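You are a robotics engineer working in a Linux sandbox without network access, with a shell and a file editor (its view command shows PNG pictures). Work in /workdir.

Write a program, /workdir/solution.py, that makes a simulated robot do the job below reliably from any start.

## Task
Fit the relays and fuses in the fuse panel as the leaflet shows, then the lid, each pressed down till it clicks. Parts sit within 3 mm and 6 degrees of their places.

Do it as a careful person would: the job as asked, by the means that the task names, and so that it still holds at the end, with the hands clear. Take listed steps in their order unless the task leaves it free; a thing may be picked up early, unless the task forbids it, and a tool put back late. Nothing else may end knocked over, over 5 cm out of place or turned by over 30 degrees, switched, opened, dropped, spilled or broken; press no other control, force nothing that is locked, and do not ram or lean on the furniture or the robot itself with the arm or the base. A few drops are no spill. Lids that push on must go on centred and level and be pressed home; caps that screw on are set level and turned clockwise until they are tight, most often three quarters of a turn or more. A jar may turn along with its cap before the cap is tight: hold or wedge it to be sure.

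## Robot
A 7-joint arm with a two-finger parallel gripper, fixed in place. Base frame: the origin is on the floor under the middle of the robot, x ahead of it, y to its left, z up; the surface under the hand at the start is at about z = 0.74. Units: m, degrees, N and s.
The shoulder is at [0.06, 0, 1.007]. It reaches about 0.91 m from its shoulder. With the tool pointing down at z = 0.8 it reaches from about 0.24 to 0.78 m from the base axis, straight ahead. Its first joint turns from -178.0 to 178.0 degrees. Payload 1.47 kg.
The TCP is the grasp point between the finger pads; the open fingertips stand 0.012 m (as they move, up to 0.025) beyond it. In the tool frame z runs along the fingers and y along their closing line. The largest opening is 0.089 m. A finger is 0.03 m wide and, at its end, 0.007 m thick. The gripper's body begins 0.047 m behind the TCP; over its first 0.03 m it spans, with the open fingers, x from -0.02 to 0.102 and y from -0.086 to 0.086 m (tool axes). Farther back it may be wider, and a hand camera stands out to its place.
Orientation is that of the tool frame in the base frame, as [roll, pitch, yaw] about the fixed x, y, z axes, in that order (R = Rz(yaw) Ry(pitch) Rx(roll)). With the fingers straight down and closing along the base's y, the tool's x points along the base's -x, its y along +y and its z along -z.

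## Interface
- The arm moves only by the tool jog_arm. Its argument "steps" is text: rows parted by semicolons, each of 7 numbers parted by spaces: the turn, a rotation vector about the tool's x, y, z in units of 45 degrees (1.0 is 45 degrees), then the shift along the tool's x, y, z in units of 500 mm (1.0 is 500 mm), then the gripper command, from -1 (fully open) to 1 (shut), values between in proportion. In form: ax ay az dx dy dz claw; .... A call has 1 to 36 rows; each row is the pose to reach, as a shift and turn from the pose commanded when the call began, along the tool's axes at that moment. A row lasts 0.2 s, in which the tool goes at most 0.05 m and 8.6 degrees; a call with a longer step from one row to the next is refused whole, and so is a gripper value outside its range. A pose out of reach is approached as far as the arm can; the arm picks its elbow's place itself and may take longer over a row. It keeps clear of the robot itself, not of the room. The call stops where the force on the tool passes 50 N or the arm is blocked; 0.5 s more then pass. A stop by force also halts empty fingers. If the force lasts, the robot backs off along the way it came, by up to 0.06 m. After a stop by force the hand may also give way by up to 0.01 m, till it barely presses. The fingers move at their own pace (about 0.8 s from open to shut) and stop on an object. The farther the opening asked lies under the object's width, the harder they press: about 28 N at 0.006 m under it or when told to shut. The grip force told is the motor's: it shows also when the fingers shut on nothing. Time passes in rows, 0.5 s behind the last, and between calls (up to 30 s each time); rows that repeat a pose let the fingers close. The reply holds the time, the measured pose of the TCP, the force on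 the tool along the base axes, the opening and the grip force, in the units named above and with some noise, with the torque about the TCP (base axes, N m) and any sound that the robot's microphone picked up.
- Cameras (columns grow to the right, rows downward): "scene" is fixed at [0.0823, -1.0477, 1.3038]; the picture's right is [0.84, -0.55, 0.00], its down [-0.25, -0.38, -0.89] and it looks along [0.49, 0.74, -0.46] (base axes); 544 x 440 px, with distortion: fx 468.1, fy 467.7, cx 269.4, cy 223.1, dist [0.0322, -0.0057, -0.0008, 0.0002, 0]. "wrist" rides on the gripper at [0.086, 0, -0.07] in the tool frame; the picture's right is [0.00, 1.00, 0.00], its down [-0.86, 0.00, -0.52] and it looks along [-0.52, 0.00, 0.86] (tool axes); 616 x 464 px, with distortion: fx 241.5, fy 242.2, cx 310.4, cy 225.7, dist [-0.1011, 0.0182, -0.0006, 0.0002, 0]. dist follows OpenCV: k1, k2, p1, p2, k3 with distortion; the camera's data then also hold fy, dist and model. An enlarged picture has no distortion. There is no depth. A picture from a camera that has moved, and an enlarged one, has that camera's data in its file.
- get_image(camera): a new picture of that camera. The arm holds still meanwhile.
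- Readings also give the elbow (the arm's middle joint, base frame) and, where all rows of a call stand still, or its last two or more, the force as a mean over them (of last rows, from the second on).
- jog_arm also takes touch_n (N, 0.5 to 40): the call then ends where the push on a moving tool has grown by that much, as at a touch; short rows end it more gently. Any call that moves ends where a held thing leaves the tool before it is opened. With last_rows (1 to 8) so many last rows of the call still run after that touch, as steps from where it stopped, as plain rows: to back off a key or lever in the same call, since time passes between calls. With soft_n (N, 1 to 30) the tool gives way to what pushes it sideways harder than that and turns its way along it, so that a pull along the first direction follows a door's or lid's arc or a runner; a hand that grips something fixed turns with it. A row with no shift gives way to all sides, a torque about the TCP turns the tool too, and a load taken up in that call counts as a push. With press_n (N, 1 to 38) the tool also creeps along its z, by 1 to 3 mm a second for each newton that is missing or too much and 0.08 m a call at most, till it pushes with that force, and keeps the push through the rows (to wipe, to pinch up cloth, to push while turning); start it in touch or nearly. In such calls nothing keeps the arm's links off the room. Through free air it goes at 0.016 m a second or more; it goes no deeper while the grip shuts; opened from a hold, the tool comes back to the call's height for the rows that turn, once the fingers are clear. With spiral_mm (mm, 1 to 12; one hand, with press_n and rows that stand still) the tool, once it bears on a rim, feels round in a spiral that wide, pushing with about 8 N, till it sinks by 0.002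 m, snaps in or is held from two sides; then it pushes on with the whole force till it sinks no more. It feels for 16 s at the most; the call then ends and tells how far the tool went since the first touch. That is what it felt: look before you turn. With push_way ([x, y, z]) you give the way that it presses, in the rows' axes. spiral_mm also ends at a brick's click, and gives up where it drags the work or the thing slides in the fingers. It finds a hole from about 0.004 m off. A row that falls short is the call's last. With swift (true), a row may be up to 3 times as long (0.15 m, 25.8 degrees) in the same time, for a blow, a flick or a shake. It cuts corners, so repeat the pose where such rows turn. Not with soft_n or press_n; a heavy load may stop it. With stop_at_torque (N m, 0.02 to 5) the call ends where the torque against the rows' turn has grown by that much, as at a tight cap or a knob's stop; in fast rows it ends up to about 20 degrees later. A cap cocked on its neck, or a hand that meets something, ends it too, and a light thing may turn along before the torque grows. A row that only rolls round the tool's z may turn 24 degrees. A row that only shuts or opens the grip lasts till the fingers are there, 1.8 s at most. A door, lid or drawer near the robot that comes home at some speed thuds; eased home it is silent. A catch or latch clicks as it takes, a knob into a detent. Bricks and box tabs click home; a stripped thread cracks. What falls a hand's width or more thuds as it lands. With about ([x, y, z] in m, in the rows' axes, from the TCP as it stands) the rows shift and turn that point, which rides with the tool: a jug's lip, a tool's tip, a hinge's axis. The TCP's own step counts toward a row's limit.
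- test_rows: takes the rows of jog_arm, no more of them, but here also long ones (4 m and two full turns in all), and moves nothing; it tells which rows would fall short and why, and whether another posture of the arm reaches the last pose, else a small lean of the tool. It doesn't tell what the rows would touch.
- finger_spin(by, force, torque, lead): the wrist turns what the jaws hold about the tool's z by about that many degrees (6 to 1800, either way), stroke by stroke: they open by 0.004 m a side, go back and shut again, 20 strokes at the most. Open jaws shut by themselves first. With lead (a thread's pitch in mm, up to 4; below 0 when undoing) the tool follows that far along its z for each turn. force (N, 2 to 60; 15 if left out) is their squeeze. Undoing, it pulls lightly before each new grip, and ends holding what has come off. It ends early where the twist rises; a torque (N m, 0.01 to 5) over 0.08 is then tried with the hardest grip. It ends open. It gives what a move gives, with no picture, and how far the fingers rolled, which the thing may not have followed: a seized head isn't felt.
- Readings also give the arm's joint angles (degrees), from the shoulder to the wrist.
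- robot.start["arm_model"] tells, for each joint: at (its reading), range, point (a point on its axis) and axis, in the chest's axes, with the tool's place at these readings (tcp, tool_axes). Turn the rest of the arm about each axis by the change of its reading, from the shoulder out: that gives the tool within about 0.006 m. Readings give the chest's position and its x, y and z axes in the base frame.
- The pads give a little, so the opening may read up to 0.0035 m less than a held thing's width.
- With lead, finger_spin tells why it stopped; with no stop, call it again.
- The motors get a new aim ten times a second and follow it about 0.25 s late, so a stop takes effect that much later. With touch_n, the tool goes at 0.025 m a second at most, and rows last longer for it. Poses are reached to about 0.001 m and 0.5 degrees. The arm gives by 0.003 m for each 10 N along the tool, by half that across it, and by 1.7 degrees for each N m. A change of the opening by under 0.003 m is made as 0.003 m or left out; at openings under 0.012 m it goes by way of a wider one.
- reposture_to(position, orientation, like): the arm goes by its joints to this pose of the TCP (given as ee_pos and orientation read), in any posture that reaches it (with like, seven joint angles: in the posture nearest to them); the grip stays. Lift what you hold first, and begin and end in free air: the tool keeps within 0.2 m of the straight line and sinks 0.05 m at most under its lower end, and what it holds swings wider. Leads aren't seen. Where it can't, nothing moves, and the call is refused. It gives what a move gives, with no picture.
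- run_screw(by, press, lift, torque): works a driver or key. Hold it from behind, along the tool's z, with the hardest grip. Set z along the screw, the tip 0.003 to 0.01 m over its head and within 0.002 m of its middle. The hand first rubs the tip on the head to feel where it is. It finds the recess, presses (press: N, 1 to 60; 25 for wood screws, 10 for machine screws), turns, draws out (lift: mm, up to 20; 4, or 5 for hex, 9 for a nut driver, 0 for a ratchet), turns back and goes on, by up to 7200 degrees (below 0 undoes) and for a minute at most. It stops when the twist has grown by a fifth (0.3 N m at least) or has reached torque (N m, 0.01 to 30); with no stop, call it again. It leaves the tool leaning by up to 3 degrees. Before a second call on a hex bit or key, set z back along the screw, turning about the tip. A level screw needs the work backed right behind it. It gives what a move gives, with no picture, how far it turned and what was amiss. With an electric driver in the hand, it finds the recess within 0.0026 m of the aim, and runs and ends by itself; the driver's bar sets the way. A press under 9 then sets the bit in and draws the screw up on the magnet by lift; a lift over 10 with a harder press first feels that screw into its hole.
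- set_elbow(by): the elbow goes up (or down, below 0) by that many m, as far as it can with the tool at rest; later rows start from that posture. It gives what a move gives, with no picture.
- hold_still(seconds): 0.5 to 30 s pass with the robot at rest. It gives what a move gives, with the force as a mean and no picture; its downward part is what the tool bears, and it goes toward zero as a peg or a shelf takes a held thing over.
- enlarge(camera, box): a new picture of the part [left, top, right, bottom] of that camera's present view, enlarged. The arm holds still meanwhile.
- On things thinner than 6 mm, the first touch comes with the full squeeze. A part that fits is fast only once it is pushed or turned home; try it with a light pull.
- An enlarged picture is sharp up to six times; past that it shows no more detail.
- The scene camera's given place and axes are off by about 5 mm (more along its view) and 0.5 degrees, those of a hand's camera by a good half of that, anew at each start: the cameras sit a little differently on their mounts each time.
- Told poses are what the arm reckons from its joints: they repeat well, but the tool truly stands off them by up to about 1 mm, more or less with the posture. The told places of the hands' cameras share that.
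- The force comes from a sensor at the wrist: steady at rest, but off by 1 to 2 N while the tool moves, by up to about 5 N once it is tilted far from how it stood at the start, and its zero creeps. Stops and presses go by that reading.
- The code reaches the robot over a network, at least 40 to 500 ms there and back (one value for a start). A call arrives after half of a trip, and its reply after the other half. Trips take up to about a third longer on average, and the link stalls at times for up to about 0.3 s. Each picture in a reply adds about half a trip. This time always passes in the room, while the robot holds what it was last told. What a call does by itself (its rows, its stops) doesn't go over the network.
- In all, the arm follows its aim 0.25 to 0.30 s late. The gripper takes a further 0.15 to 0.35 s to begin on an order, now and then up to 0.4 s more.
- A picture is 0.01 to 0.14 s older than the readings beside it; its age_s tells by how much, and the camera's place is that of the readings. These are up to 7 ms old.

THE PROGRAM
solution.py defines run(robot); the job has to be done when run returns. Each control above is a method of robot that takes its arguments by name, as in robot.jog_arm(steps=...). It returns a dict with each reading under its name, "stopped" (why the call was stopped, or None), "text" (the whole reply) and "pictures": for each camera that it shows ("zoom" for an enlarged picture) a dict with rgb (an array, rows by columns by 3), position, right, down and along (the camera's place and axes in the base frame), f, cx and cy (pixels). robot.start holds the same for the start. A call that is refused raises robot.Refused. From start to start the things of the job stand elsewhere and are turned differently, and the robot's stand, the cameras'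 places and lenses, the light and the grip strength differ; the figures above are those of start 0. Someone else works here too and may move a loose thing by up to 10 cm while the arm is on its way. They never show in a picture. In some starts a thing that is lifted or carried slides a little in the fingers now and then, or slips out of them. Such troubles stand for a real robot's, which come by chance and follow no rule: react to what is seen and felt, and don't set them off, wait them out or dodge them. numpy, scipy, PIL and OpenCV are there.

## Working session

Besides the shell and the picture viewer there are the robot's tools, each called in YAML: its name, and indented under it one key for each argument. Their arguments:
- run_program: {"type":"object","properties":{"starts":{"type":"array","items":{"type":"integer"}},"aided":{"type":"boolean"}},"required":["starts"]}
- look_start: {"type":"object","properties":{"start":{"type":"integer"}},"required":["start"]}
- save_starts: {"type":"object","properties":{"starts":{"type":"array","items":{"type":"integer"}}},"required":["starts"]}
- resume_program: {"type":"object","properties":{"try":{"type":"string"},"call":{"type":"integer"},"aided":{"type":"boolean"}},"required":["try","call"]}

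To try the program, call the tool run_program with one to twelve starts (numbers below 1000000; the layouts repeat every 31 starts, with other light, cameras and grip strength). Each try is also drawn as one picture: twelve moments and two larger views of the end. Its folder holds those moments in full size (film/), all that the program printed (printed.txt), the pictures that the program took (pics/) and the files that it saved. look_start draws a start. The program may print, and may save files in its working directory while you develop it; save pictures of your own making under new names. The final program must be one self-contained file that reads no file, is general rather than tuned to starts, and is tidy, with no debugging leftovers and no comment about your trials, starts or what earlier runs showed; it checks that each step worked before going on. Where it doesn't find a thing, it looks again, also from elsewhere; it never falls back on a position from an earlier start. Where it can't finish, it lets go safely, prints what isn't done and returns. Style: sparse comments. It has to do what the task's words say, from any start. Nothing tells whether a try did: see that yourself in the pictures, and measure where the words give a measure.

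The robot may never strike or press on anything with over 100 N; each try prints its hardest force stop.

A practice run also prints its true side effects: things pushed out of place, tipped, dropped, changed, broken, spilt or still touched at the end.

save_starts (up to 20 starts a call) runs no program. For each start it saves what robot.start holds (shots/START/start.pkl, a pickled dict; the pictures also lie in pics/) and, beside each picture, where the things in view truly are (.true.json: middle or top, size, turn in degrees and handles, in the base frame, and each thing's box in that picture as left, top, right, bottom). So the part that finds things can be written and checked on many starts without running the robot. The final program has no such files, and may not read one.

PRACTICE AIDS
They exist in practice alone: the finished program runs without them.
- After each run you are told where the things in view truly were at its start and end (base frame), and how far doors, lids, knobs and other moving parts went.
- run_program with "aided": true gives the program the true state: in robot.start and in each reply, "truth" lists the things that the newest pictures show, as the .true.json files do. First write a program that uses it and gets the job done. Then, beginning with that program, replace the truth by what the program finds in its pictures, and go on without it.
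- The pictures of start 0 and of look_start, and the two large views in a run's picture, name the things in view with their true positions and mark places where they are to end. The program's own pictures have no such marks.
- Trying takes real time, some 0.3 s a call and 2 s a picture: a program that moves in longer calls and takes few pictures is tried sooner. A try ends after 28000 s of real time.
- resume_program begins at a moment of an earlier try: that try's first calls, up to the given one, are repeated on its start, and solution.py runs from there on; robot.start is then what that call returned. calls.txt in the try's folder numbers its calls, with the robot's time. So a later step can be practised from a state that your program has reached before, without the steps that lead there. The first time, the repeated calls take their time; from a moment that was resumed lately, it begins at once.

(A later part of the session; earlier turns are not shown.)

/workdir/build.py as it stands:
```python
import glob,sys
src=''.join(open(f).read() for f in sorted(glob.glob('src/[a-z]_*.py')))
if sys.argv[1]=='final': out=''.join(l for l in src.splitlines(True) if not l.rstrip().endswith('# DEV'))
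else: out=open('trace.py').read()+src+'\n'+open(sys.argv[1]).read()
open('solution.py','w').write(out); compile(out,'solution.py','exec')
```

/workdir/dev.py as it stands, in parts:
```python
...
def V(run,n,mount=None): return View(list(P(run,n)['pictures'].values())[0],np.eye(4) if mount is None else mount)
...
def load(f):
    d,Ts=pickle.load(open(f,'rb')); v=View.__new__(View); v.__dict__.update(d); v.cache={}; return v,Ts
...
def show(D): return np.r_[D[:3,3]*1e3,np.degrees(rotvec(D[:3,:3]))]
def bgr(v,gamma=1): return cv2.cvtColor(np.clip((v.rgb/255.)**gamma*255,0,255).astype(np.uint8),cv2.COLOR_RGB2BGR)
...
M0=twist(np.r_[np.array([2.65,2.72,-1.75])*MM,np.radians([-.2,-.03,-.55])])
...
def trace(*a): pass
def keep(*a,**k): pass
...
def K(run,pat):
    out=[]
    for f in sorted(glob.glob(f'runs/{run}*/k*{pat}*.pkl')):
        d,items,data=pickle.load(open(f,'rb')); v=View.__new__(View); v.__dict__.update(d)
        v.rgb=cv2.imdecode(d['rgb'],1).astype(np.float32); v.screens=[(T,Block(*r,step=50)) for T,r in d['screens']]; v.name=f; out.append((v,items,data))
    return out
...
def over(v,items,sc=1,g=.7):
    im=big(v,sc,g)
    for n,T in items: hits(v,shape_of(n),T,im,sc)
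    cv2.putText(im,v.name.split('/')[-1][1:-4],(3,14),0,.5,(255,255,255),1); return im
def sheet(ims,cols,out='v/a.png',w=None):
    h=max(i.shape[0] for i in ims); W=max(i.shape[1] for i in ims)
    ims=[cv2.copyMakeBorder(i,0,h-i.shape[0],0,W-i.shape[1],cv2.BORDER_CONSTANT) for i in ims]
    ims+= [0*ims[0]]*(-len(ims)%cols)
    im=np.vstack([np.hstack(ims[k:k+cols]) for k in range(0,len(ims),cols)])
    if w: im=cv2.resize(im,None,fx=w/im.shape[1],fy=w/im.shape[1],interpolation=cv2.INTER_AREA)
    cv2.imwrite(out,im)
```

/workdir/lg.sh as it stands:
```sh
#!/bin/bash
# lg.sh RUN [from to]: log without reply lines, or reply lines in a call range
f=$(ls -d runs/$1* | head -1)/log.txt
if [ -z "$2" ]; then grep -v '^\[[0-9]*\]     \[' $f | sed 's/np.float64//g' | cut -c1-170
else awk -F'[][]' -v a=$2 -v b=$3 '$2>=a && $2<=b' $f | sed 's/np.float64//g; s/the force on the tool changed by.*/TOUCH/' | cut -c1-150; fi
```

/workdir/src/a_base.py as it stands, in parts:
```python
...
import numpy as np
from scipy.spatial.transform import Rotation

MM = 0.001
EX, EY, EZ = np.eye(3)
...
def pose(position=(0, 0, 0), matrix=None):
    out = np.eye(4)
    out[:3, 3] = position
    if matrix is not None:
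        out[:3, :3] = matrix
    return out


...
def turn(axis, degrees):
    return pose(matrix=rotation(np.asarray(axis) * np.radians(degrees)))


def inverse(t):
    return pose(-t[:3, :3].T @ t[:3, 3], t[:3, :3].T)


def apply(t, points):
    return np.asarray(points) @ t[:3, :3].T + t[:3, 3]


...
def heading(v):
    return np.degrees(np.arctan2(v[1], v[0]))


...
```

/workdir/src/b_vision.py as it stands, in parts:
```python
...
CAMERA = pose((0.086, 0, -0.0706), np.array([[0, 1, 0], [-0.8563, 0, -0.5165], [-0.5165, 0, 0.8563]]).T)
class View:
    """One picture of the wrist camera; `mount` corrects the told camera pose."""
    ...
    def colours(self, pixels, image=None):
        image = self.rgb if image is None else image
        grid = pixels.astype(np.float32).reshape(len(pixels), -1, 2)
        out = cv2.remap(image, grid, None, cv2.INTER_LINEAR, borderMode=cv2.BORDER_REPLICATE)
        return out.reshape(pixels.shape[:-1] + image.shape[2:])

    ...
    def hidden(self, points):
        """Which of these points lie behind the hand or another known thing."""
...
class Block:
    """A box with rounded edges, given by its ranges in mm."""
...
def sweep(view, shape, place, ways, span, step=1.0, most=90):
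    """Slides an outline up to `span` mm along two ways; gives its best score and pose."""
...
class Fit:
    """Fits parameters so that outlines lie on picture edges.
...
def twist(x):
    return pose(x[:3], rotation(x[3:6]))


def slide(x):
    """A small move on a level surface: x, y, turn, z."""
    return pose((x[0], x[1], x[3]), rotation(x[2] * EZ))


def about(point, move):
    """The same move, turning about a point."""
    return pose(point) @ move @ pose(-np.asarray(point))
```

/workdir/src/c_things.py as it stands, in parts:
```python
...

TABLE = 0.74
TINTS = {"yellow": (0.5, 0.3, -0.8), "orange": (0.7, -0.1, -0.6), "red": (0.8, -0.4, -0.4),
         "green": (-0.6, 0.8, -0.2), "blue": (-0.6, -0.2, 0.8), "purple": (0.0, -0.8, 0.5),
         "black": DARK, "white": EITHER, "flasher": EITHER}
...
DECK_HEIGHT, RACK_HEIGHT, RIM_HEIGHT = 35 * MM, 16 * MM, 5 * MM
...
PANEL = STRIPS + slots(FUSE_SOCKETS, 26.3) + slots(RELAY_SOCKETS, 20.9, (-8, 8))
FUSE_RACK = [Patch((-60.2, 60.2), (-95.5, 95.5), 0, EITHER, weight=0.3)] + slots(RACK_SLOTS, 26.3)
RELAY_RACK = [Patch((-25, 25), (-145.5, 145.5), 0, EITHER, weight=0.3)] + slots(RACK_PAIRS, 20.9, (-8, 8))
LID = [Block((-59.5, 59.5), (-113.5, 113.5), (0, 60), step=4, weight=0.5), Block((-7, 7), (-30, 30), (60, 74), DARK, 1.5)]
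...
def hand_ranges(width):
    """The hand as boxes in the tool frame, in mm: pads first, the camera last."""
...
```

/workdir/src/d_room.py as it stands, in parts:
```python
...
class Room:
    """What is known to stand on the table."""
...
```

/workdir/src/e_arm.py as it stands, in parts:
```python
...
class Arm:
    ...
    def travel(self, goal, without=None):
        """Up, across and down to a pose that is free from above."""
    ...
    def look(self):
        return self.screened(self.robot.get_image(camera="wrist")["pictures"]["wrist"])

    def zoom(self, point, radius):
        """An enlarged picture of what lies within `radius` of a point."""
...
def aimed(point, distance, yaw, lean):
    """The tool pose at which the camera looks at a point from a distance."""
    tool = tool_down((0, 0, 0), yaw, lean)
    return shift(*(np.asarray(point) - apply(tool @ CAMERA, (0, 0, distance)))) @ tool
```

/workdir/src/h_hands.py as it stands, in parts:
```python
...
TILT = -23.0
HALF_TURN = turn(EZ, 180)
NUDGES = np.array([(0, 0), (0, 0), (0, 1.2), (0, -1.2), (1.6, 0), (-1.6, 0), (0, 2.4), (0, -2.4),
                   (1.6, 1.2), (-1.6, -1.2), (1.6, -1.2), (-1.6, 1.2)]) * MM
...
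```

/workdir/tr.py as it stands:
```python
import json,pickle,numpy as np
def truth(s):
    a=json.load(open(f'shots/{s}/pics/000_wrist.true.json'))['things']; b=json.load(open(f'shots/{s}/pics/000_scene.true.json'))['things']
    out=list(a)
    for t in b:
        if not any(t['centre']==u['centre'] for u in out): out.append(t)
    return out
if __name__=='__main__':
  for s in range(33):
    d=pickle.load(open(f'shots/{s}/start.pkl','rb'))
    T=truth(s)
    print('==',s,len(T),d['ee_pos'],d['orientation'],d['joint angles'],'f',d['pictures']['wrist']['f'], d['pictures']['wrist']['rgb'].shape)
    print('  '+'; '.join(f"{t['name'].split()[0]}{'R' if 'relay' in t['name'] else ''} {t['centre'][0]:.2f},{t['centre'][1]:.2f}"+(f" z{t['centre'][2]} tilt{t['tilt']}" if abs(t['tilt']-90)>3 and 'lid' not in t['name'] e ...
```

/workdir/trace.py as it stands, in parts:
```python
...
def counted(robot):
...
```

```bash
cd /workdir
cat > src/f_finding.py <<'E'


# ----------------------------------------------------------------- finding

class Plan:
    """A view laid flat on a level plane: rows run along x, columns along y."""

    LOW, HIGH = np.array([0.2, -0.9]), np.array([1.0, 0.9])

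    def __init__(self, view, height, cell):
        self.height, self.cell = height, cell
        x, y = (np.arange(a, b, cell) for a, b in zip(self.LOW, self.HIGH))
        self.points = np.stack(np.broadcast_arrays(x[:, None], y[None], height), -1)
        seen = apply(inverse(view.camera), self.points)
        pixels = view.pixels(seen)
        self.valid = view.inside(pixels, 2) & (seen[..., 2] > 0.5 * np.linalg.norm(seen, axis=2))
        self.valid[self.valid] = ~view.hidden(self.points[self.valid])
        self.log = np.log(view.colours(pixels) + 8)

    def match(self, image, layers, yaws, count=1):
        """The poses at which a pattern, given as (x range, y range, value) in mm, agrees best with an image."""
        image = np.where(self.valid, image, np.median(image[self.valid])).astype(np.float32)
        half = int(max(np.hypot(np.abs(x).max(), np.abs(y).max()) for x, y, _ in layers) * MM / self.cell) + 1
        ticks = np.arange(-half, half + 1) * self.cell / MM
        grid = np.stack(np.broadcast_arrays(ticks[:, None], ticks[None], 0), -1)
        best, turns = np.full(image.shape, -np.inf), np.zeros(image.shape)
        for yaw in yaws:
            u, v, _ = np.moveaxis(apply(turn(EZ, -yaw), grid), -1, 0)
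            pattern, used = np.zeros(u.shape, np.float32), np.zeros(u.shape, np.float32)
            for x, y, value in layers:
                inside = (u > x[0]) & (u < x[1]) & (v > y[0]) & (v < y[1])
                pattern[inside], used[inside] = value, 1
            pattern = (pattern - pattern.sum() / used.sum()) * used
            used /= used.sum()
            spread = np.sqrt(np.maximum(cv2.filter2D(image ** 2, -1, used) - cv2.filter2D(image, -1, used) ** 2, 0))
            score = cv2.filter2D(image, -1, pattern * used) / (spread + 0.05) / np.sqrt((pattern ** 2 * used).sum())
            turns[score > best] = yaw
            best = np.maximum(best, score)
        return [(score, pose(self.points[at]) @ turn(EZ, turns[at]))
                for score, at in peaks(best * self.valid, 0.03 / self.cell, 0.3)[:count]]


def peaks(image, apart, least):
    """Local maxima with their indices, the highest first."""
    size = 2 * int(apart / 2) + 1
    image = image.astype(np.float32)
    tops = np.argwhere((image >= cv2.dilate(image, np.ones((size, size)))) & (image > least))
    found = []
    for at in sorted(map(tuple, tops), key=lambda at: -image[at]):
        if all(np.hypot(at[0] - b[0], at[1] - b[1]) > apart for _, b in found):
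            found.append((float(image[at]), at))
    return found


def fit_level(view, shape, place, span=8, angles=(-3, 0, 3), height=0.001):
    """Fits a thing that stands level near a pose; gives the fit and the pose."""
    middle = place[:3, 3]
    guesses = [sweep(view, shape, about(middle, turn(EZ, a)) @ place, (EX, EY), span, most=200) for a in angles]
    place = max(guesses, key=lambda g: g[0])[1]
    fit = Fit(lambda x: [(view, shape, about(middle, slide(x)) @ place)], (0.003, 0.003, 0.04, height))
    return fit, about(middle, slide(fit.x)) @ place


def find_fixture(view, shape, pattern, height, tone, period, count=2):
    """The best fit among the places where a pattern shows, as (fit, pose); or None."""
    plan = Plan(view, height, 2.5 * MM)
    if plan.valid.sum() < 500:
        return None
    found = plan.match(plan.log @ np.array(tone, np.float32), pattern, range(0, period, 5), count)
    return max((fit_level(view, shape, place) for _, place in found), key=lambda f: f[0].evidence, default=None)


GREY, WOOD = (0.33, 0.34, 0.33), (2, 0, -2)
PANEL_PATTERN = [((-72, 72), (-126, 126), 0), ((-56, 56), (-110, 110), -1),
                 ((-54.5, -44.5), (-105, 105), 0.6), ((-1.5, 8.5), (-105, 105), 0.6)]


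def plain_pattern(x, y, value, margin=15):
    return [((-x - margin, x + margin), (-y - margin, y + margin), 0), ((-x, x), (-y, y), value)]


def find_panel(view):
    return find_fixture(view, PANEL, PANEL_PATTERN, TABLE + DECK_HEIGHT, GREY, 360)


def find_fuse_rack(view):
    found = find_fixture(view, FUSE_RACK, plain_pattern(60, 95, 1), TABLE + RACK_HEIGHT, WOOD, 180)
    if found:
        return max(found, fit_level(view, FUSE_RACK, found[1] @ HALF_TURN), key=lambda f: f[0].evidence)


def find_relay_rack(view):
    return find_fixture(view, RELAY_RACK, plain_pattern(25, 145, 1), TABLE + RACK_HEIGHT, WOOD, 180)


def find_lid(view):
    return find_fixture(view, [solid for solid in LID], plain_pattern(8, 31, -1), TABLE + 0.071, GREY, 180, 4)
E
sed -i 's/^HALF_TURN = turn(EZ, 180)\n//' src/h_hands.py; python3 - <<'E'
s=open('/workdir/src/h_hands.py').read().replace('HALF_TURN = turn(EZ, 180)\n',''); open('/workdir/src/h_hands.py','w').write(s)
s=open('/workdir/src/c_things.py').read().replace('TABLE = 0.74\n','TABLE = 0.74\nHALF_TURN = turn(EZ, 180)\n'); open('/workdir/src/c_things.py','w').write(s)
E
cat > t2.py <<'E'
from dev import *
import time
for s in range(31):
    d=pickle.load(open(f'shots/{s}/start.pkl','rb')); v=View(d['pictures']['wrist'],np.eye(4)); tool=v.told@inverse(CAMERA)
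    v.screens=[(tool,Block(*r,step=50)) for r in hand_ranges(.089)[:8]]
    t=time.time(); p=find_panel(v); t=time.time()-t; o=f'{s} {np.array(d["ee_pos"])} '
    if p:
        o+=f'{p[0].support:.2f} {p[0].seen} {p[1][:2,3]*1e3} {heading(p[1][:3,0]):.1f} {t:.1f}s'
        for g in (find_fuse_rack,find_relay_rack):
            r=g(v)
            if r: D=inverse(p[1])@r[1]; o+=f' | {r[0].support:.2f} {r[0].seen} {(D[:2,3]*1e3).round()} {heading(D[:3,0]):.0f}'
    print(o)
E
python3 t2.py
```

```text
0 [ 0.45 -0.11  1.06] 0.60 942 [ 598.54 -104.41] -0.8 2.2s | 0.52 580 [-20. 252.] 179 | 0.70 578 [ -74. -318.] -0
1 [ 0.38 -0.1   1.08] 0.50 942 [604.36   0.95] 0.1 2.2s | 0.49 580 [-18. 272.] -0 | 0.69 578 [ -74. -319.] -0
2 [ 0.33 -0.35  0.99] 0.19 930 [ 618.39 -795.3 ] -90.4 2.1s | 0.51 580 [-937.   11.] -90 | 0.79 452 [-370.  -40.] -90
3 [ 0.48 -0.18  1.  ] 0.49 942 [599.96  -9.51] 0.1 2.1s | 0.53 515 [-19. 263.] 180 | 0.94 578 [ -72. -311.] 0
4 [0.4  0.22 1.03] 0.58 850 [602.36  49.38] -0.0 2.1s | 0.90 565 [-18. 270.] 0 | 0.49 489 [ -73. -304.] -0
5 [0.46 0.05 1.03] 0.56 942 [ 602.21 -231.05] -0.0 2.1s | 0.98 580 [-19. 254.] 0 | 0.30 578 [196. 811.] -0
6 [0.48 0.24 1.02] 0.50 942 [603.51  60.3 ] 0.1 2.3s | 0.75 580 [-18. 261.] -0 | 0.39 449 [ -73. -254.] 0
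7 [ 0.43 -0.31  1.05] 0.39 942 [596.97 -60.02] 0.2 2.3s | 0.50 550 [-15. 261.] 179 | 0.63 578 [ -74. -309.] -0
8 [ 0.39 -0.28  1.07] 0.58 932 [603.21  45.33] 0.1 2.3s | 0.62 484 [-20. 269.] 0 | 0.80 578 [ -76. -319.] -0
9 [ 0.48 -0.23  1.03] 0.37 942 [599.15  38.49] -0.2 2.1s | 0.17 580 [ 118. -702.] 89 | 0.72 578 [ -72. -312.] 0
10 [0.38 0.13 1.06] 0.45 877 [596.43 -89.69] -0.2 2.1s | 0.69 580 [-17. 259.] 0 | 0.48 481 [ -72. -310.] -0
11 [ 0.27 -0.3   1.05] 0.19 942 [ 444.7  -755.17] -90.6 2.1s | 0.48 580 [-958.  138.] -90 | 0.71 540 [-386.   85.] 90
12 [0.39 0.24 1.06] 0.53 871 [602.77  58.48] -0.1 2.2s | 0.77 580 [-18. 261.] 0 | 0.47 548 [ -73. -309.] -0
13 [0.41 0.31 1.  ] 0.28 658 [613.8  157.24] 178.8 2.1s | 0.82 511 [  32. -263.] -179 | 0.47 443 [ 79. 314.] -179
14 [ 0.46 -0.07  1.05] 0.74 942 [655.18   0.74] 0.5 2.1s | 0.63 580 [-18. 271.] 0 | 0.72 578 [ -75. -320.] -0
15 [0.39 0.1  1.1 ] 0.60 942 [652.43   4.12] -0.2 2.1s | 0.59 530 [-19. 268.] 0 | 0.51 578 [ -72. -321.] 0
16 [0.39 0.26 1.05] 0.24 942 [549.88   6.13] 0.2 2.1s | 0.71 580 [ 34. 261.] -0 | 0.52 494 [ -24. -271.] -0
17 [0.41 0.21 1.03] 0.53 875 [600.26 -41.15] 0.1 2.3s | 0.86 580 [-17. 259.] -0 | 0.43 385 [ -73. -282.] 0
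18 [0.29 0.26 1.  ] 0.23 836 [578.67 606.43] -89.8 2.2s | 0.76 580 [335.   7.] 90 | 0.48 451 [899. -55.] 89
19 [0.46 0.06 1.  ] 0.73 942 [606.03  52.49] -0.4 2.2s | 0.58 564 [-20. 253.] -180 | 0.74 578 [ -73. -321.] 0
20 [ 0.35 -0.36  1.09] 0.29 942 [550.56 -77.32] 0.3 2.2s | 0.51 580 [ 35. 275.] 179 | 0.72 578 [ -25. -296.] -0
21 [0.19 0.31 1.01] 0.32 897 [623.36 172.44] 178.1 2.1s | 0.66 580 [  43. -200.] -178 | 0.23 578 [ 80. 387.] -172
22 [0.39 0.1  1.1 ] 0.48 942 [ 603.49 -241.87] -0.1 2.3s | 0.67 580 [-17. 260.] 0 | 0.51 359 [ -72. -309.] 0
23 [ 0.38 -0.09  1.09] 0.52 942 [604.51  -2.17] -0.4 2.2s | 0.61 580 [-20. 270.] 0 | 0.68 578 [ -71. -318.] 0
24 [ 0.39 -0.04  1.1 ] 0.44 942 [599.24  46.04] 0.8 2.3s | 0.45 580 [-16. 270.] -0 | 0.57 578 [ -74. -318.] -0
25 [0.44 0.07 1.09] 0.65 942 [604.86 -52.04] -0.3 2.3s | 0.86 580 [-19. 269.] 0 | 0.67 578 [ -74. -322.] 0
26 [ 0.33 -0.29  1.02] 0.17 942 [ 474.16 -738.09] -90.7 2.3s | 0.47 580 [-932.  152.] -90 | 0.69 461 [-369.   97.] -90
27 [ 0.43 -0.18  1.06] 0.66 942 [604.35  48.91] -0.2 2.4s | 0.45 580 [-19. 255.] -180 | 0.88 578 [ -73. -319.] 0
28 [ 0.38 -0.1   1.08] 0.44 942 [605.64 -49.76] -0.0 2.3s | 0.64 558 [-21. 270.] 0 | 0.67 578 [ -73. -317.] 0
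29 [ 0.34 -0.34  1.03] 0.28 822 [551.35 -76.43] 0.8 2.1s | 0.54 528 [ 39. 309.] 180 | 0.73 578 [ -25. -300.] -1
30 [ 0.42 -0.2   1.05] 0.53 906 [602.79  -4.18] 0.3 2.1s | 0.48 580 [-19. 266.] 0 | 0.68 578 [ -73. -316.] -0
```

```bash
cd /workdir; cat >> src/f_finding.py <<'E'


def fit_free(view, shape, place):
    """Fits a level thing, allowing for a camera that is somewhat off."""
    place = fit_level(view, shape, place, 10, (-1.5, 0, 1.5), 0.004)[1]
    fit = Fit(lambda x: [(view, shape, place @ twist(x))], (0.003, 0.003, 0.004, 0.015, 0.015, 0.015))
    return fit, place @ twist(fit.x)


def calibrate(sightings):
    """The camera's true mount and the panel's pose, from views of the panel and its fitted poses."""
    marks = np.array([(x, y, 0) for x in (-45, 35) for y in (-90, 0, 90)]) * MM
    first = sightings[0][1]
    start = pose((*first[:2, 3], TABLE + DECK_HEIGHT)) @ turn(EZ, heading(first[:3, 0]))
    spread = np.array([0.004] * 3 + [0.01] * 3 + [0.02, 0.02, 0.05, 0.0003])

    def misses(x):
        out = [x]
        x = x * spread
        for view, place in sightings:
            seen = apply(inverse(view.camera) @ place, marks)
            model = apply(inverse(view.told @ twist(x)) @ start @ slide(x[6:]), marks)
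            out.append((model[:, :2] * seen[:, 2:] / model[:, 2:] - seen[:, :2]).ravel() / (0.6 * MM))
        return np.concatenate(out)

    best = least_squares(misses, np.zeros(10))
    trace("calibrate rms", 0.6 * np.sqrt(np.mean(best.fun[10:] ** 2)))  # DEV
    return twist(best.x * spread), start @ slide((best.x * spread)[6:])
E
sed -i 's/^from scipy.spatial.transform import Rotation/from scipy.optimize import least_squares\nfrom scipy.spatial.transform import Rotation/' src/a_base.py
cat > t2.py <<'E'
from dev import *
import dev; dev.trace=print
PAN=pose((0.6031,-0.1016,0.775))@turn(EZ,-0.257)
S=[]
for k in range(10):
    v=V('006',f'p{k}'); tool=v.told@inverse(CAMERA); v.screens=[(tool,Block(*r,step=50)) for r in hand_ranges(.089)[:8]]
    f,T=fit_free(v,PANEL,PAN); print(k,round(f.support,2),f.seen,show(inverse(PAN)@T)); S.append((v,T))
for ids in (range(10),(0,2,4),(1,3,5),(0,3,4,8),(6,2,5,9),(0,2,3,4,5),(0,1,8,9)):
    M,Pn=calibrate([S[i] for i in ids]); print(list(ids),show(M),show(inverse(PAN)@Pn),'tool',show(CAMERA@M@inverse(CAMERA))[:3])
print(show(CAMERA@M0@inverse(CAMERA)))
E
python3 t2.py
```

```text
0 0.98 918 [ 2.68  2.18 -1.51 -0.01 -0.17 -0.51]
1 0.78 932 [ 1.55  2.91 -2.05 -0.18 -0.21 -0.43]
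2 0.95 942 [-2.84  2.22 -2.57  0.31  0.09 -0.49]
3 0.91 824 [-2.59  3.52 -0.82  0.46  0.08 -0.46]
4 0.99 736 [ 2.44 -2.46 -1.96 -0.21  0.34 -0.49]
5 0.92 742 [ 2.   -3.85 -0.49 -0.24  0.22 -0.56]
6 1.0 942 [-0.59  3.48 -2.47  0.13 -0.3  -0.42]
7 0.93 886 [ 3.59 -0.46 -1.62 -0.21  0.02 -0.53]
8 0.98 890 [-3.62 -0.96 -2.57  0.41  0.31 -0.48]
9 0.98 892 [-0.83 -3.32 -2.39  0.12  0.44 -0.46]
calibrate rms 0.21734753935829024
[0, 1, 2, 3, 4, 5, 6, 7, 8, 9] [ 2.73  2.14 -0.96 -0.33 -0.06 -0.31] [-0.17 -0.02  0.39  0.    0.   -0.22] tool [-1.75  2.83 -2.42]
calibrate rms 0.11218673856894819
[0, 2, 4] [ 2.93  2.1  -0.66 -0.31 -0.11 -0.02] [-0.26 -0.14 -0.01  0.    0.   -0.51] tool [-1.84  2.74 -2.12]
calibrate rms 0.27066206133402215
[1, 3, 5] [ 2.82  1.34 -0.41 -0.52 -0.09 -0.02] [-0.42  0.04  0.25  0.    0.   -0.51] tool [-1.58  2.67 -1.82]
calibrate rms 0.12442033553013855
[0, 3, 4, 8] [ 2.86  1.92 -0.6  -0.37 -0.11 -0.19] [-0.13 -0.04  0.01  0.    0.   -0.34] tool [-1.8   2.77 -2.07]
calibrate rms 0.22600118282388576
[6, 2, 5, 9] [ 2.19  1.92 -0.92 -0.36  0.07 -0.37] [-0.21 -0.17  0.22  0.    0.   -0.13] tool [-1.61  2.56 -2.31]
calibrate rms 0.14157907477541357
[0, 2, 3, 4, 5] [ 3.1   1.8  -0.63 -0.43 -0.17  0.07] [-0.37 -0.12  0.12  0.    0.   -0.61] tool [-1.74  2.73 -2.11]
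calibrate rms 0.2209905697550892
[0, 1, 8, 9] [ 2.97  2.06 -0.83 -0.3  -0.12 -0.25] [-0.2   0.06  0.12  0.    0.   -0.3 ] tool [-1.7   2.91 -2.22]
[-1.67  2.95 -3.2   0.31 -0.2  -0.46]
```

```bash
cd /workdir; python3 - <<'E'
from tr import truth
for s in range(31):
    for t in truth(s):
        if 'leaflet' in t['name']: print(s,t['centre'],t['size'],t['yaw'],t['tilt'],t['foot_top_z'])
E
python3 - <<'E'
from dev import *
sheet([bgr(V('006','w0')),bgr(V('006','w8')),cv2.resize(cv2.imread('shots/3/pics/000_scene.png')[20:270,0:330],(616,464)),cv2.resize(cv2.imread('shots/5/pics/000_scene.png')[90:340,0:330],(616,464))],2)
E
```

```text
(no output)
```

View /workdir/v/a.png

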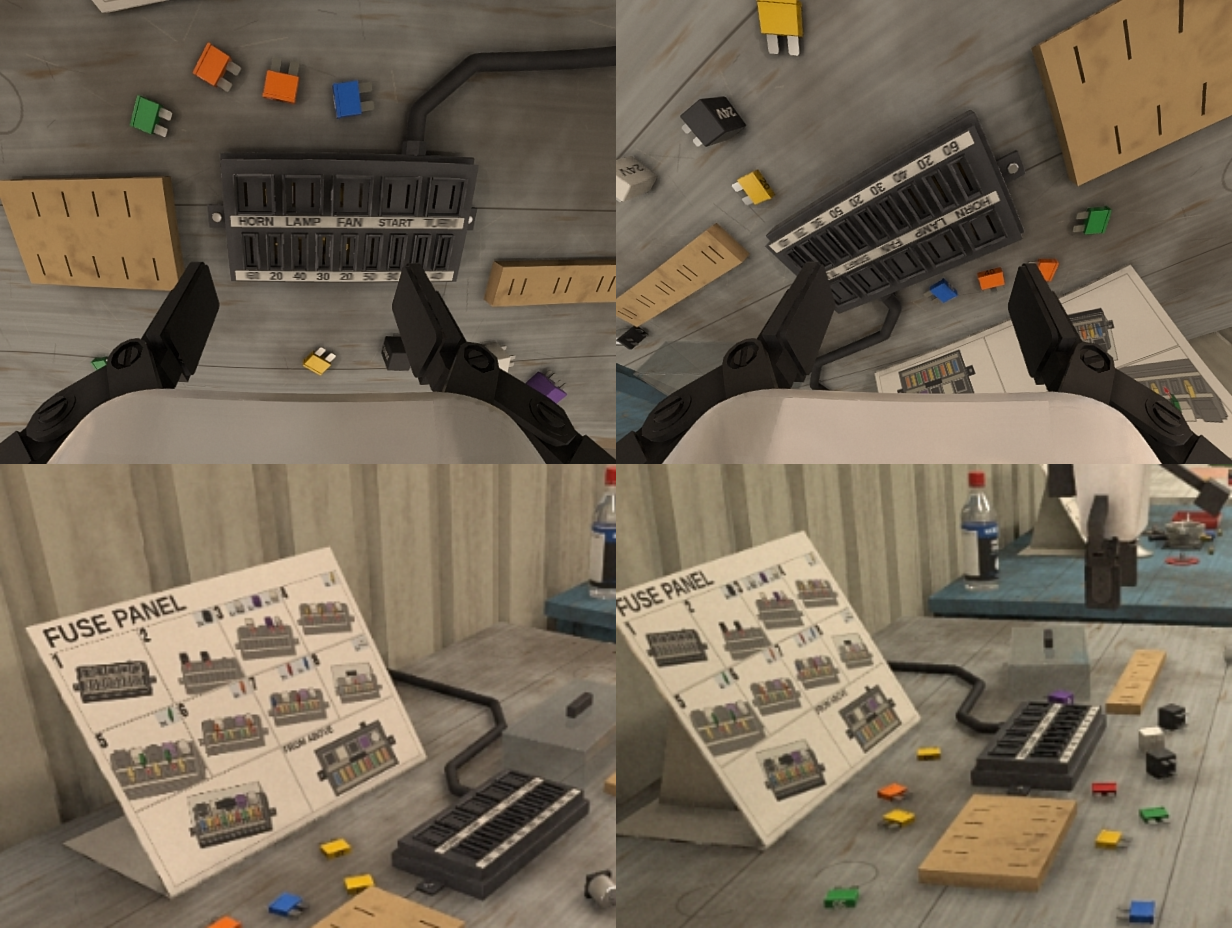

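```bash
cd /workdir; cat > ex7.py <<'E'
def run(robot):
    robot=counted(robot); room=Room(); a=Arm(robot,room); done=[]; things=[]; panel=None; sight=[]
    for b in (0,-25,-50,22,44):
        a.travel(aimed(apply(turn(EZ,b),(.6,0,TABLE)),.42,b,33)); v=a.look(); tr=robot.truth; keep('over',v,truth=tr)
        if panel is None:
            f,panel=find_panel(v); trace('panel',f.support,show(panel)); z=a.zoom(panel[:3,3],.13); f,panel=fit_free(z,PANEL,panel); trace('panel',f.support,show(panel)); keep('pan',z,('PANEL',panel)); sight.append((z,panel))
        for t in tr:
            c=np.array(t['centre'])
            if t['centre'] in done: continue
            if 'leaflet' in t['name']:
                done.append(t['centre']); keep('leaf',a.zoom(c,.22),truth=t); continue
            near=min((0,-25,-50,22,44),key=lambda k:abs(k-heading(c)))
            if near==b: done.append(t['centre']); keep('part',a.zoom(c,.16 if 'lid' in t['name'] else .045),truth=t)
    for yaw,lean,d in ((90,30,.24),(0,10,.2),(-90,0,.2),(-150,0,.22)):
        a.travel(aimed(panel[:3,3],d,yaw,lean)); z=a.zoom(panel[:3,3],.12); f,T=fit_free(z,PANEL,panel); trace('cal',f.support,f.seen); keep('cal',z,('PANEL',T)); sight.append((z,T))
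    M,P=calibrate(sight); trace(show(M),show(P)); keep('result',z,mount=M,panel=P)
E
python3 build.py ex7.py
```

```text
(no output)
```

run_program:
  starts: [2,7,8,21,23,24]
  aided: true

```text
start 2: the program ran to its end; ended at 44 s after 38 calls; force stops 0; side effects: none; picture: runs/014_start2/film.png
truly, at the start (base frame, m): blue sixty amp fuse middle [0.509, -0.042, 0.744], turned -112.0 degrees; yellow twenty amp fuse middle [0.459, -0.096, 0.744], turned 11.0 degrees; orange forty amp fuse middle [0.772, 0.245, 0.744], turned 41.0 degrees; green thirty amp fuse middle [0.778, -0.032, 0.744], turned 117.0 degrees; yellow twenty amp fuse middle [0.416, 0.082, 0.744], turned 136.0 degrees; red fifty amp fuse middle [0.534, 0.323, 0.744], turned 32.0 degrees; green thirty amp fuse middle [0.421, 0.182, 0.744], turned 102.0 degrees; yellow twenty amp fuse middle [0.735, 0.07, 0.744], turned -24.0 degrees; orange forty amp fuse middle [0.472, 0.237, 0.744], turned 104.0 degrees; black relay middle [0.533, -0.166, 0.754], turned -178.0 degrees; white relay middle [0.452, -0.387, 0.754], turned -39.0 degrees; black relay middle [0.803, -0.105, 0.754], turned 28.0 degrees; purple relay middle [0.496, -0.221, 0.754], turned -49.0 degrees; flasher relay middle [0.755, -0.221, 0.754], turned -80.0 degrees; panel lid middle [0.729, -0.572, 0.777], turned -138.0 degrees
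truly, at the end (base frame, m): blue sixty amp fuse middle [0.509, -0.042, 0.744], turned -112.0 degrees; yellow twenty amp fuse middle [0.459, -0.096, 0.744], turned 11.0 degrees; orange forty amp fuse middle [0.772, 0.245, 0.744], turned 41.0 degrees; green thirty amp fuse middle [0.778, -0.032, 0.744], turned 117.0 degrees; yellow twenty amp fuse middle [0.416, 0.082, 0.744], turned 136.0 degrees; red fifty amp fuse middle [0.534, 0.323, 0.744], turned 32.0 degrees; green thirty amp fuse middle [0.421, 0.182, 0.744], turned 102.0 degrees; yellow twenty amp fuse middle [0.735, 0.07, 0.744], turned -24.0 degrees; orange forty amp fuse middle [0.472, 0.237, 0.744], turned 104.0 degrees; black relay middle [0.533, -0.166, 0.754], turned -178.0 degrees; white relay middle [0.452, -0.387, 0.754], turned -39.0 degrees; black relay middle [0.803, -0.105, 0.754], turned 28.0 degrees; purple relay middle [0.496, -0.221, 0.754], turned -49.0 degrees; flasher relay middle [0.755, -0.221, 0.754], turned -80.0 degrees; panel lid middle [0.729, -0.572, 0.777], turned -138.0 degrees; leaflet middle [0.954, -0.106, 0.873], turned -88.0 degrees

start 7: the program ran to its end; ended at 59 s after 40 calls; force stops 0; side effects: none; picture: runs/014_start7/film.png
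truly, at the start (base frame, m): blue sixty amp fuse middle [0.662, 0.386, 0.744], turned 132.0 degrees; yellow twenty amp fuse middle [0.449, 0.205, 0.744], turned 21.0 degrees; orange forty amp fuse middle [0.483, -0.08, 0.744], turned -32.0 degrees; green thirty amp fuse middle [0.483, 0.382, 0.744], turned -81.0 degrees; yellow twenty amp fuse middle [0.428, 0.03, 0.744], turned 149.0 degrees; red fifty amp fuse middle [0.479, 0.116, 0.744], turned 170.0 degrees; green thirty amp fuse middle [0.696, 0.25, 0.744], turned -131.0 degrees; yellow twenty amp fuse middle [0.489, 0.005, 0.744], turned 25.0 degrees; orange forty amp fuse middle [0.713, 0.12, 0.744], turned -51.0 degrees; black relay middle [0.369, -0.265, 0.754], turned -2.0 degrees; white relay middle [0.407, -0.367, 0.754], turned 98.0 degrees; black relay middle [0.737, -0.021, 0.754], turned -126.0 degrees; purple relay middle [0.39, -0.449, 0.754], turned -34.0 degrees; flasher relay middle [0.53, -0.37, 0.766], turned -90.0 degrees; panel lid middle [0.7, -0.424, 0.777], turned 153.0 degrees
truly, at the end (base frame, m): blue sixty amp fuse middle [0.662, 0.386, 0.744], turned 132.0 degrees; yellow twenty amp fuse middle [0.449, 0.205, 0.744], turned 21.0 degrees; orange forty amp fuse middle [0.483, -0.08, 0.744], turned -32.0 degrees; green thirty amp fuse middle [0.483, 0.382, 0.744], turned -81.0 degrees; yellow twenty amp fuse middle [0.428, 0.03, 0.744], turned 149.0 degrees; red fifty amp fuse middle [0.479, 0.116, 0.744], turned 170.0 degrees; green thirty amp fuse middle [0.696, 0.25, 0.744], turned -131.0 degrees; yellow twenty amp fuse middle [0.489, 0.005, 0.744], turned 25.0 degrees; orange forty amp fuse middle [0.713, 0.12, 0.744], turned -51.0 degrees; black relay middle [0.369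, -0.265, 0.754], turned -2.0 degrees; white relay middle [0.407, -0.367, 0.754], turned 98.0 degrees; black relay middle [0.737, -0.021, 0.754], turned -126.0 degrees; purple relay middle [0.39, -0.449, 0.754], turned -34.0 degrees; flasher relay middle [0.53, -0.37, 0.766], turned -90.0 degrees; panel lid middle [0.7, -0.424, 0.777], turned 153.0 degrees; leaflet middle [0.91, -0.015, 0.873], turned -86.0 degrees

start 8: the program ran to its end; ended at 58 s after 40 calls; force stops 0; side effects: none; picture: runs/014_start8/film.png
truly, at the start (base frame, m): blue sixty amp fuse middle [0.783, 0.339, 0.744], turned 62.0 degrees; yellow twenty amp fuse middle [0.692, 0.409, 0.744], turned 138.0 degrees; orange forty amp fuse middle [0.456, 0.369, 0.744], turned 107.0 degrees; green thirty amp fuse middle [0.748, 0.225, 0.744], turned -59.0 degrees; yellow twenty amp fuse middle [0.642, 0.205, 0.744], turned -69.0 degrees; red fifty amp fuse middle [0.574, 0.187, 0.744], turned -99.0 degrees; green thirty amp fuse middle [0.726, 0.078, 0.744], turned 45.0 degrees; yellow twenty amp fuse middle [0.439, 0.132, 0.744], turned -34.0 degrees; orange forty amp fuse middle [0.505, 0.054, 0.744], turned 114.0 degrees; black relay middle [0.73, -0.096, 0.754], turned -77.0 degrees; white relay middle [0.756, -0.002, 0.754], turned -138.0 degrees; black relay middle [0.65, -0.465, 0.754], turned 0.0 degrees; purple relay middle [0.628, -0.397, 0.754], turned -158.0 degrees; flasher relay middle [0.45, -0.319, 0.754], turned 18.0 degrees; panel lid middle [0.68, -0.258, 0.777], turned -76.0 degrees
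truly, at the end (base frame, m): blue sixty amp fuse middle [0.783, 0.339, 0.744], turned 62.0 degrees; yellow twenty amp fuse middle [0.692, 0.409, 0.744], turned 138.0 degrees; orange forty amp fuse middle [0.456, 0.369, 0.744], turned 107.0 degrees; green thirty amp fuse middle [0.748, 0.225, 0.744], turned -59.0 degrees; yellow twenty amp fuse middle [0.642, 0.205, 0.744], turned -69.0 degrees; red fifty amp fuse middle [0.574, 0.187, 0.744], turned -99.0 degrees; green thirty amp fuse middle [0.726, 0.078, 0.744], turned 45.0 degrees; yellow twenty amp fuse middle [0.439, 0.132, 0.744], turned -34.0 degrees; orange forty amp fuse middle [0.505, 0.054, 0.744], turned 114.0 degrees; black relay middle [0.73, -0.096, 0.754], turned -77.0 degrees; white relay middle [0.756, -0.002, 0.754], turned -138.0 degrees; black relay middle [0.65, -0.465, 0.754], turned 0.0 degrees; purple relay middle [0.628, -0.397, 0.754], turned -158.0 degrees; flasher relay middle [0.45, -0.319, 0.754], turned 18.0 degrees; panel lid middle [0.68, -0.258, 0.777], turned -76.0 degrees; leaflet middle [0.919, 0.068, 0.873], turned -96.0 degrees

start 21: the program ran to its end; ended at 51 s after 39 calls; force stops 0; side effects: none; picture: runs/014_start21/film.png
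truly, at the start (base frame, m): blue sixty amp fuse middle [0.616, 0.25, 0.746], turned 76.0 degrees; yellow twenty amp fuse middle [0.523, 0.201, 0.744], turned 93.0 degrees; orange forty amp fuse middle [0.742, 0.165, 0.744], turned 92.0 degrees; green thirty amp fuse middle [0.703, 0.292, 0.744], turned 62.0 degrees; yellow twenty amp fuse middle [0.662, 0.552, 0.744], turned -150.0 degrees; red fifty amp fuse middle [0.688, 0.382, 0.744], turned 85.0 degrees; green thirty amp fuse middle [0.566, 0.54, 0.744], turned -165.0 degrees; yellow twenty amp fuse middle [0.411, 0.149, 0.744], turned 99.0 degrees; orange forty amp fuse middle [0.722, 0.208, 0.744], turned -164.0 degrees; black relay middle [0.477, 0.126, 0.754], turned 42.0 degrees; white relay middle [0.718, 0.088, 0.754], turned 65.0 degrees; black relay middle [0.489, -0.027, 0.754], turned 85.0 degrees; purple relay middle [0.428, -0.371, 0.754], turned -94.0 degrees; flasher relay middle [0.421, -0.076, 0.754], turned 160.0 degrees; panel lid middle [0.708, -0.365, 0.777], turned 100.0 degrees
truly, at the end (base frame, m): blue sixty amp fuse middle [0.616, 0.25, 0.746], turned 76.0 degrees; yellow twenty amp fuse middle [0.523, 0.201, 0.744], turned 93.0 degrees; orange forty amp fuse middle [0.742, 0.165, 0.744], turned 92.0 degrees; green thirty amp fuse middle [0.703, 0.292, 0.744], turned 62.0 degrees; yellow twenty amp fuse middle [0.662, 0.552, 0.744], turned -150.0 degrees; red fifty amp fuse middle [0.688, 0.382, 0.744], turned 85.0 degrees; green thirty amp fuse middle [0.566, 0.54, 0.744], turned -165.0 degrees; yellow twenty amp fuse middle [0.411, 0.149, 0.744], turned 99.0 degrees; orange forty amp fuse middle [0.722, 0.208, 0.744], turned -164.0 degrees; black relay middle [0.477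, 0.126, 0.754], turned 42.0 degrees; white relay middle [0.718, 0.088, 0.754], turned 65.0 degrees; black relay middle [0.489, -0.027, 0.754], turned 85.0 degrees; purple relay middle [0.428, -0.371, 0.754], turned -94.0 degrees; flasher relay middle [0.421, -0.076, 0.754], turned 160.0 degrees; panel lid middle [0.708, -0.365, 0.777], turned 100.0 degrees; leaflet middle [0.912, 0.197, 0.873], turned -95.0 degrees

start 23: the program ran to its end; ended at 52 s after 41 calls; force stops 0; side effects: none; picture: runs/014_start23/film.png
truly, at the start (base frame, m): blue sixty amp fuse middle [0.729, 0.324, 0.744], turned -122.0 degrees; yellow twenty amp fuse middle [0.746, 0.139, 0.744], turned -135.0 degrees; orange forty amp fuse middle [0.508, -0.143, 0.744], turned -72.0 degrees; green thirty amp fuse middle [0.352, 0.221, 0.744], turned -123.0 degrees; yellow twenty amp fuse middle [0.414, 0.305, 0.744], turned -45.0 degrees; red fifty amp fuse middle [0.423, 0.201, 0.744], turned -85.0 degrees; green thirty amp fuse middle [0.633, 0.188, 0.761], turned -180.0 degrees; yellow twenty amp fuse middle [0.473, 0.301, 0.744], turned 166.0 degrees; orange forty amp fuse middle [0.472, 0.139, 0.744], turned -18.0 degrees; black relay middle [0.427, -0.173, 0.754], turned 123.0 degrees; white relay middle [0.454, 0.022, 0.754], turned -68.0 degrees; black relay middle [0.652, -0.543, 0.754], turned 151.0 degrees; purple relay middle [0.553, -0.515, 0.754], turned 57.0 degrees; flasher relay middle [0.368, -0.047, 0.754], turned 125.0 degrees; panel lid middle [0.651, -0.256, 0.777], turned -110.0 degrees
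truly, at the end (base frame, m): blue sixty amp fuse middle [0.729, 0.324, 0.744], turned -122.0 degrees; yellow twenty amp fuse middle [0.746, 0.139, 0.744], turned -135.0 degrees; orange forty amp fuse middle [0.508, -0.143, 0.744], turned -72.0 degrees; green thirty amp fuse middle [0.352, 0.221, 0.744], turned -123.0 degrees; yellow twenty amp fuse middle [0.414, 0.305, 0.744], turned -45.0 degrees; red fifty amp fuse middle [0.423, 0.201, 0.744], turned -85.0 degrees; green thirty amp fuse middle [0.633, 0.188, 0.761], turned -180.0 degrees; yellow twenty amp fuse middle [0.473, 0.301, 0.744], turned 166.0 degrees; orange forty amp fuse middle [0.472, 0.139, 0.744], turned -18.0 degrees; black relay middle [0.427, -0.173, 0.754], turned 123.0 degrees; white relay middle [0.454, 0.022, 0.754], turned -68.0 degrees; black relay middle [0.652, -0.543, 0.754], turned 151.0 degrees; purple relay middle [0.553, -0.515, 0.754], turned 57.0 degrees; flasher relay middle [0.368, -0.047, 0.754], turned 125.0 degrees; panel lid middle [0.651, -0.256, 0.777], turned -110.0 degrees; leaflet middle [0.924, 0.095, 0.873], turned -95.0 degrees

start 24: the program ran to its end; ended at 49 s after 41 calls; force stops 0; side effects: none; picture: runs/014_start24/film.png
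truly, at the start (base frame, m): blue sixty amp fuse middle [0.476, 0.193, 0.744], turned -21.0 degrees; yellow twenty amp fuse middle [0.558, 0.19, 0.744], turned -98.0 degrees; orange forty amp fuse middle [0.485, 0.409, 0.744], turned 10.0 degrees; green thirty amp fuse middle [0.487, 0.136, 0.744], turned 176.0 degrees; yellow twenty amp fuse middle [0.681, 0.265, 0.744], turned -24.0 degrees; red fifty amp fuse middle [0.417, 0.229, 0.744], turned 114.0 degrees; green thirty amp fuse middle [0.674, 0.428, 0.744], turned -88.0 degrees; yellow twenty amp fuse middle [0.733, 0.204, 0.744], turned 151.0 degrees; orange forty amp fuse middle [0.751, 0.049, 0.744], turned 32.0 degrees; black relay middle [0.721, -0.258, 0.754], turned 117.0 degrees; white relay middle [0.468, 0.074, 0.754], turned 157.0 degrees; black relay middle [0.68, -0.154, 0.754], turned 120.0 degrees; purple relay middle [0.62, -0.325, 0.754], turned 19.0 degrees; flasher relay middle [0.381, -0.091, 0.754], turned 66.0 degrees; panel lid middle [0.344, -0.27, 0.777], turned -91.0 degrees
truly, at the end (base frame, m): blue sixty amp fuse middle [0.476, 0.193, 0.744], turned -21.0 degrees; yellow twenty amp fuse middle [0.558, 0.19, 0.744], turned -98.0 degrees; orange forty amp fuse middle [0.485, 0.409, 0.744], turned 10.0 degrees; green thirty amp fuse middle [0.487, 0.136, 0.744], turned 176.0 degrees; yellow twenty amp fuse middle [0.681, 0.265, 0.744], turned -24.0 degrees; red fifty amp fuse middle [0.417, 0.229, 0.744], turned 114.0 degrees; green thirty amp fuse middle [0.674, 0.428, 0.744], turned -88.0 degrees; yellow twenty amp fuse middle [0.733, 0.204, 0.744], turned 151.0 degrees; orange forty amp fuse middle [0.751, 0.049, 0.744], turned 32.0 degrees; black relay middle [0.721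, -0.258, 0.754], turned 117.0 degrees; white relay middle [0.468, 0.074, 0.754], turned 157.0 degrees; black relay middle [0.68, -0.154, 0.754], turned 120.0 degrees; purple relay middle [0.62, -0.325, 0.754], turned 19.0 degrees; flasher relay middle [0.381, -0.091, 0.754], turned 66.0 degrees; panel lid middle [0.344, -0.27, 0.777], turned -91.0 degrees; leaflet middle [0.93, 0.08, 0.873], turned -90.0 degrees
```

```bash
cd /workdir; for r in 014 015 016 017 018 019; do ./lg.sh $r | grep -v travel | tr '\n' ' ' | cut -c1-420; echo; done; python3 - <<'E'
from dev import *
sheet([over(v,i) for v,i,d in K('017','over')]+[over(v,i) for v,i,d in K('017','leaf')],3,w=1500)
E
```

```text
[3] panel 0.716 [653.3  -93.78 770.92   0.     0.    -0.08] [4] panel 0.995 [653.12 -95.3  769.16   0.24   0.18  -0.04] [30] cal 0.928 942 [33] cal 0.986 901 [35] cal 0.98 942 [38] cal 0.991 942 [38] calibrate rms 0.0816 [38] [ 2.99 -0.1  -5.23  0.24  0.16 -0.09] [654.8  -99.28 774.98   0.     0.     0.06] 





ls: cannot access 'runs/015*': No such file or directory
grep: /log.txt: No such file or directory
ls: cannot access 'runs/016*': No such file or directory
grep: /log.txt: No such file or directory
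ls: cannot access 'runs/017*': No such file or directory
grep: /log.txt: No such file or directory
ls: cannot access 'runs/018*': No such file or directory
grep: /log.txt: No such file or directory
ls: cannot access 'runs/019*': No such file or directory
grep: /log.txt: No such file or directory
Traceback (most recent call last):
  File "<stdin>", line 2, in <module>
  File "/workdir/dev.py", line 62, in sheet
    h=max(i.shape[0] for i in ims); W=max(i.shape[1] for i in ims)
ValueError: max() iterable argument is empty
```

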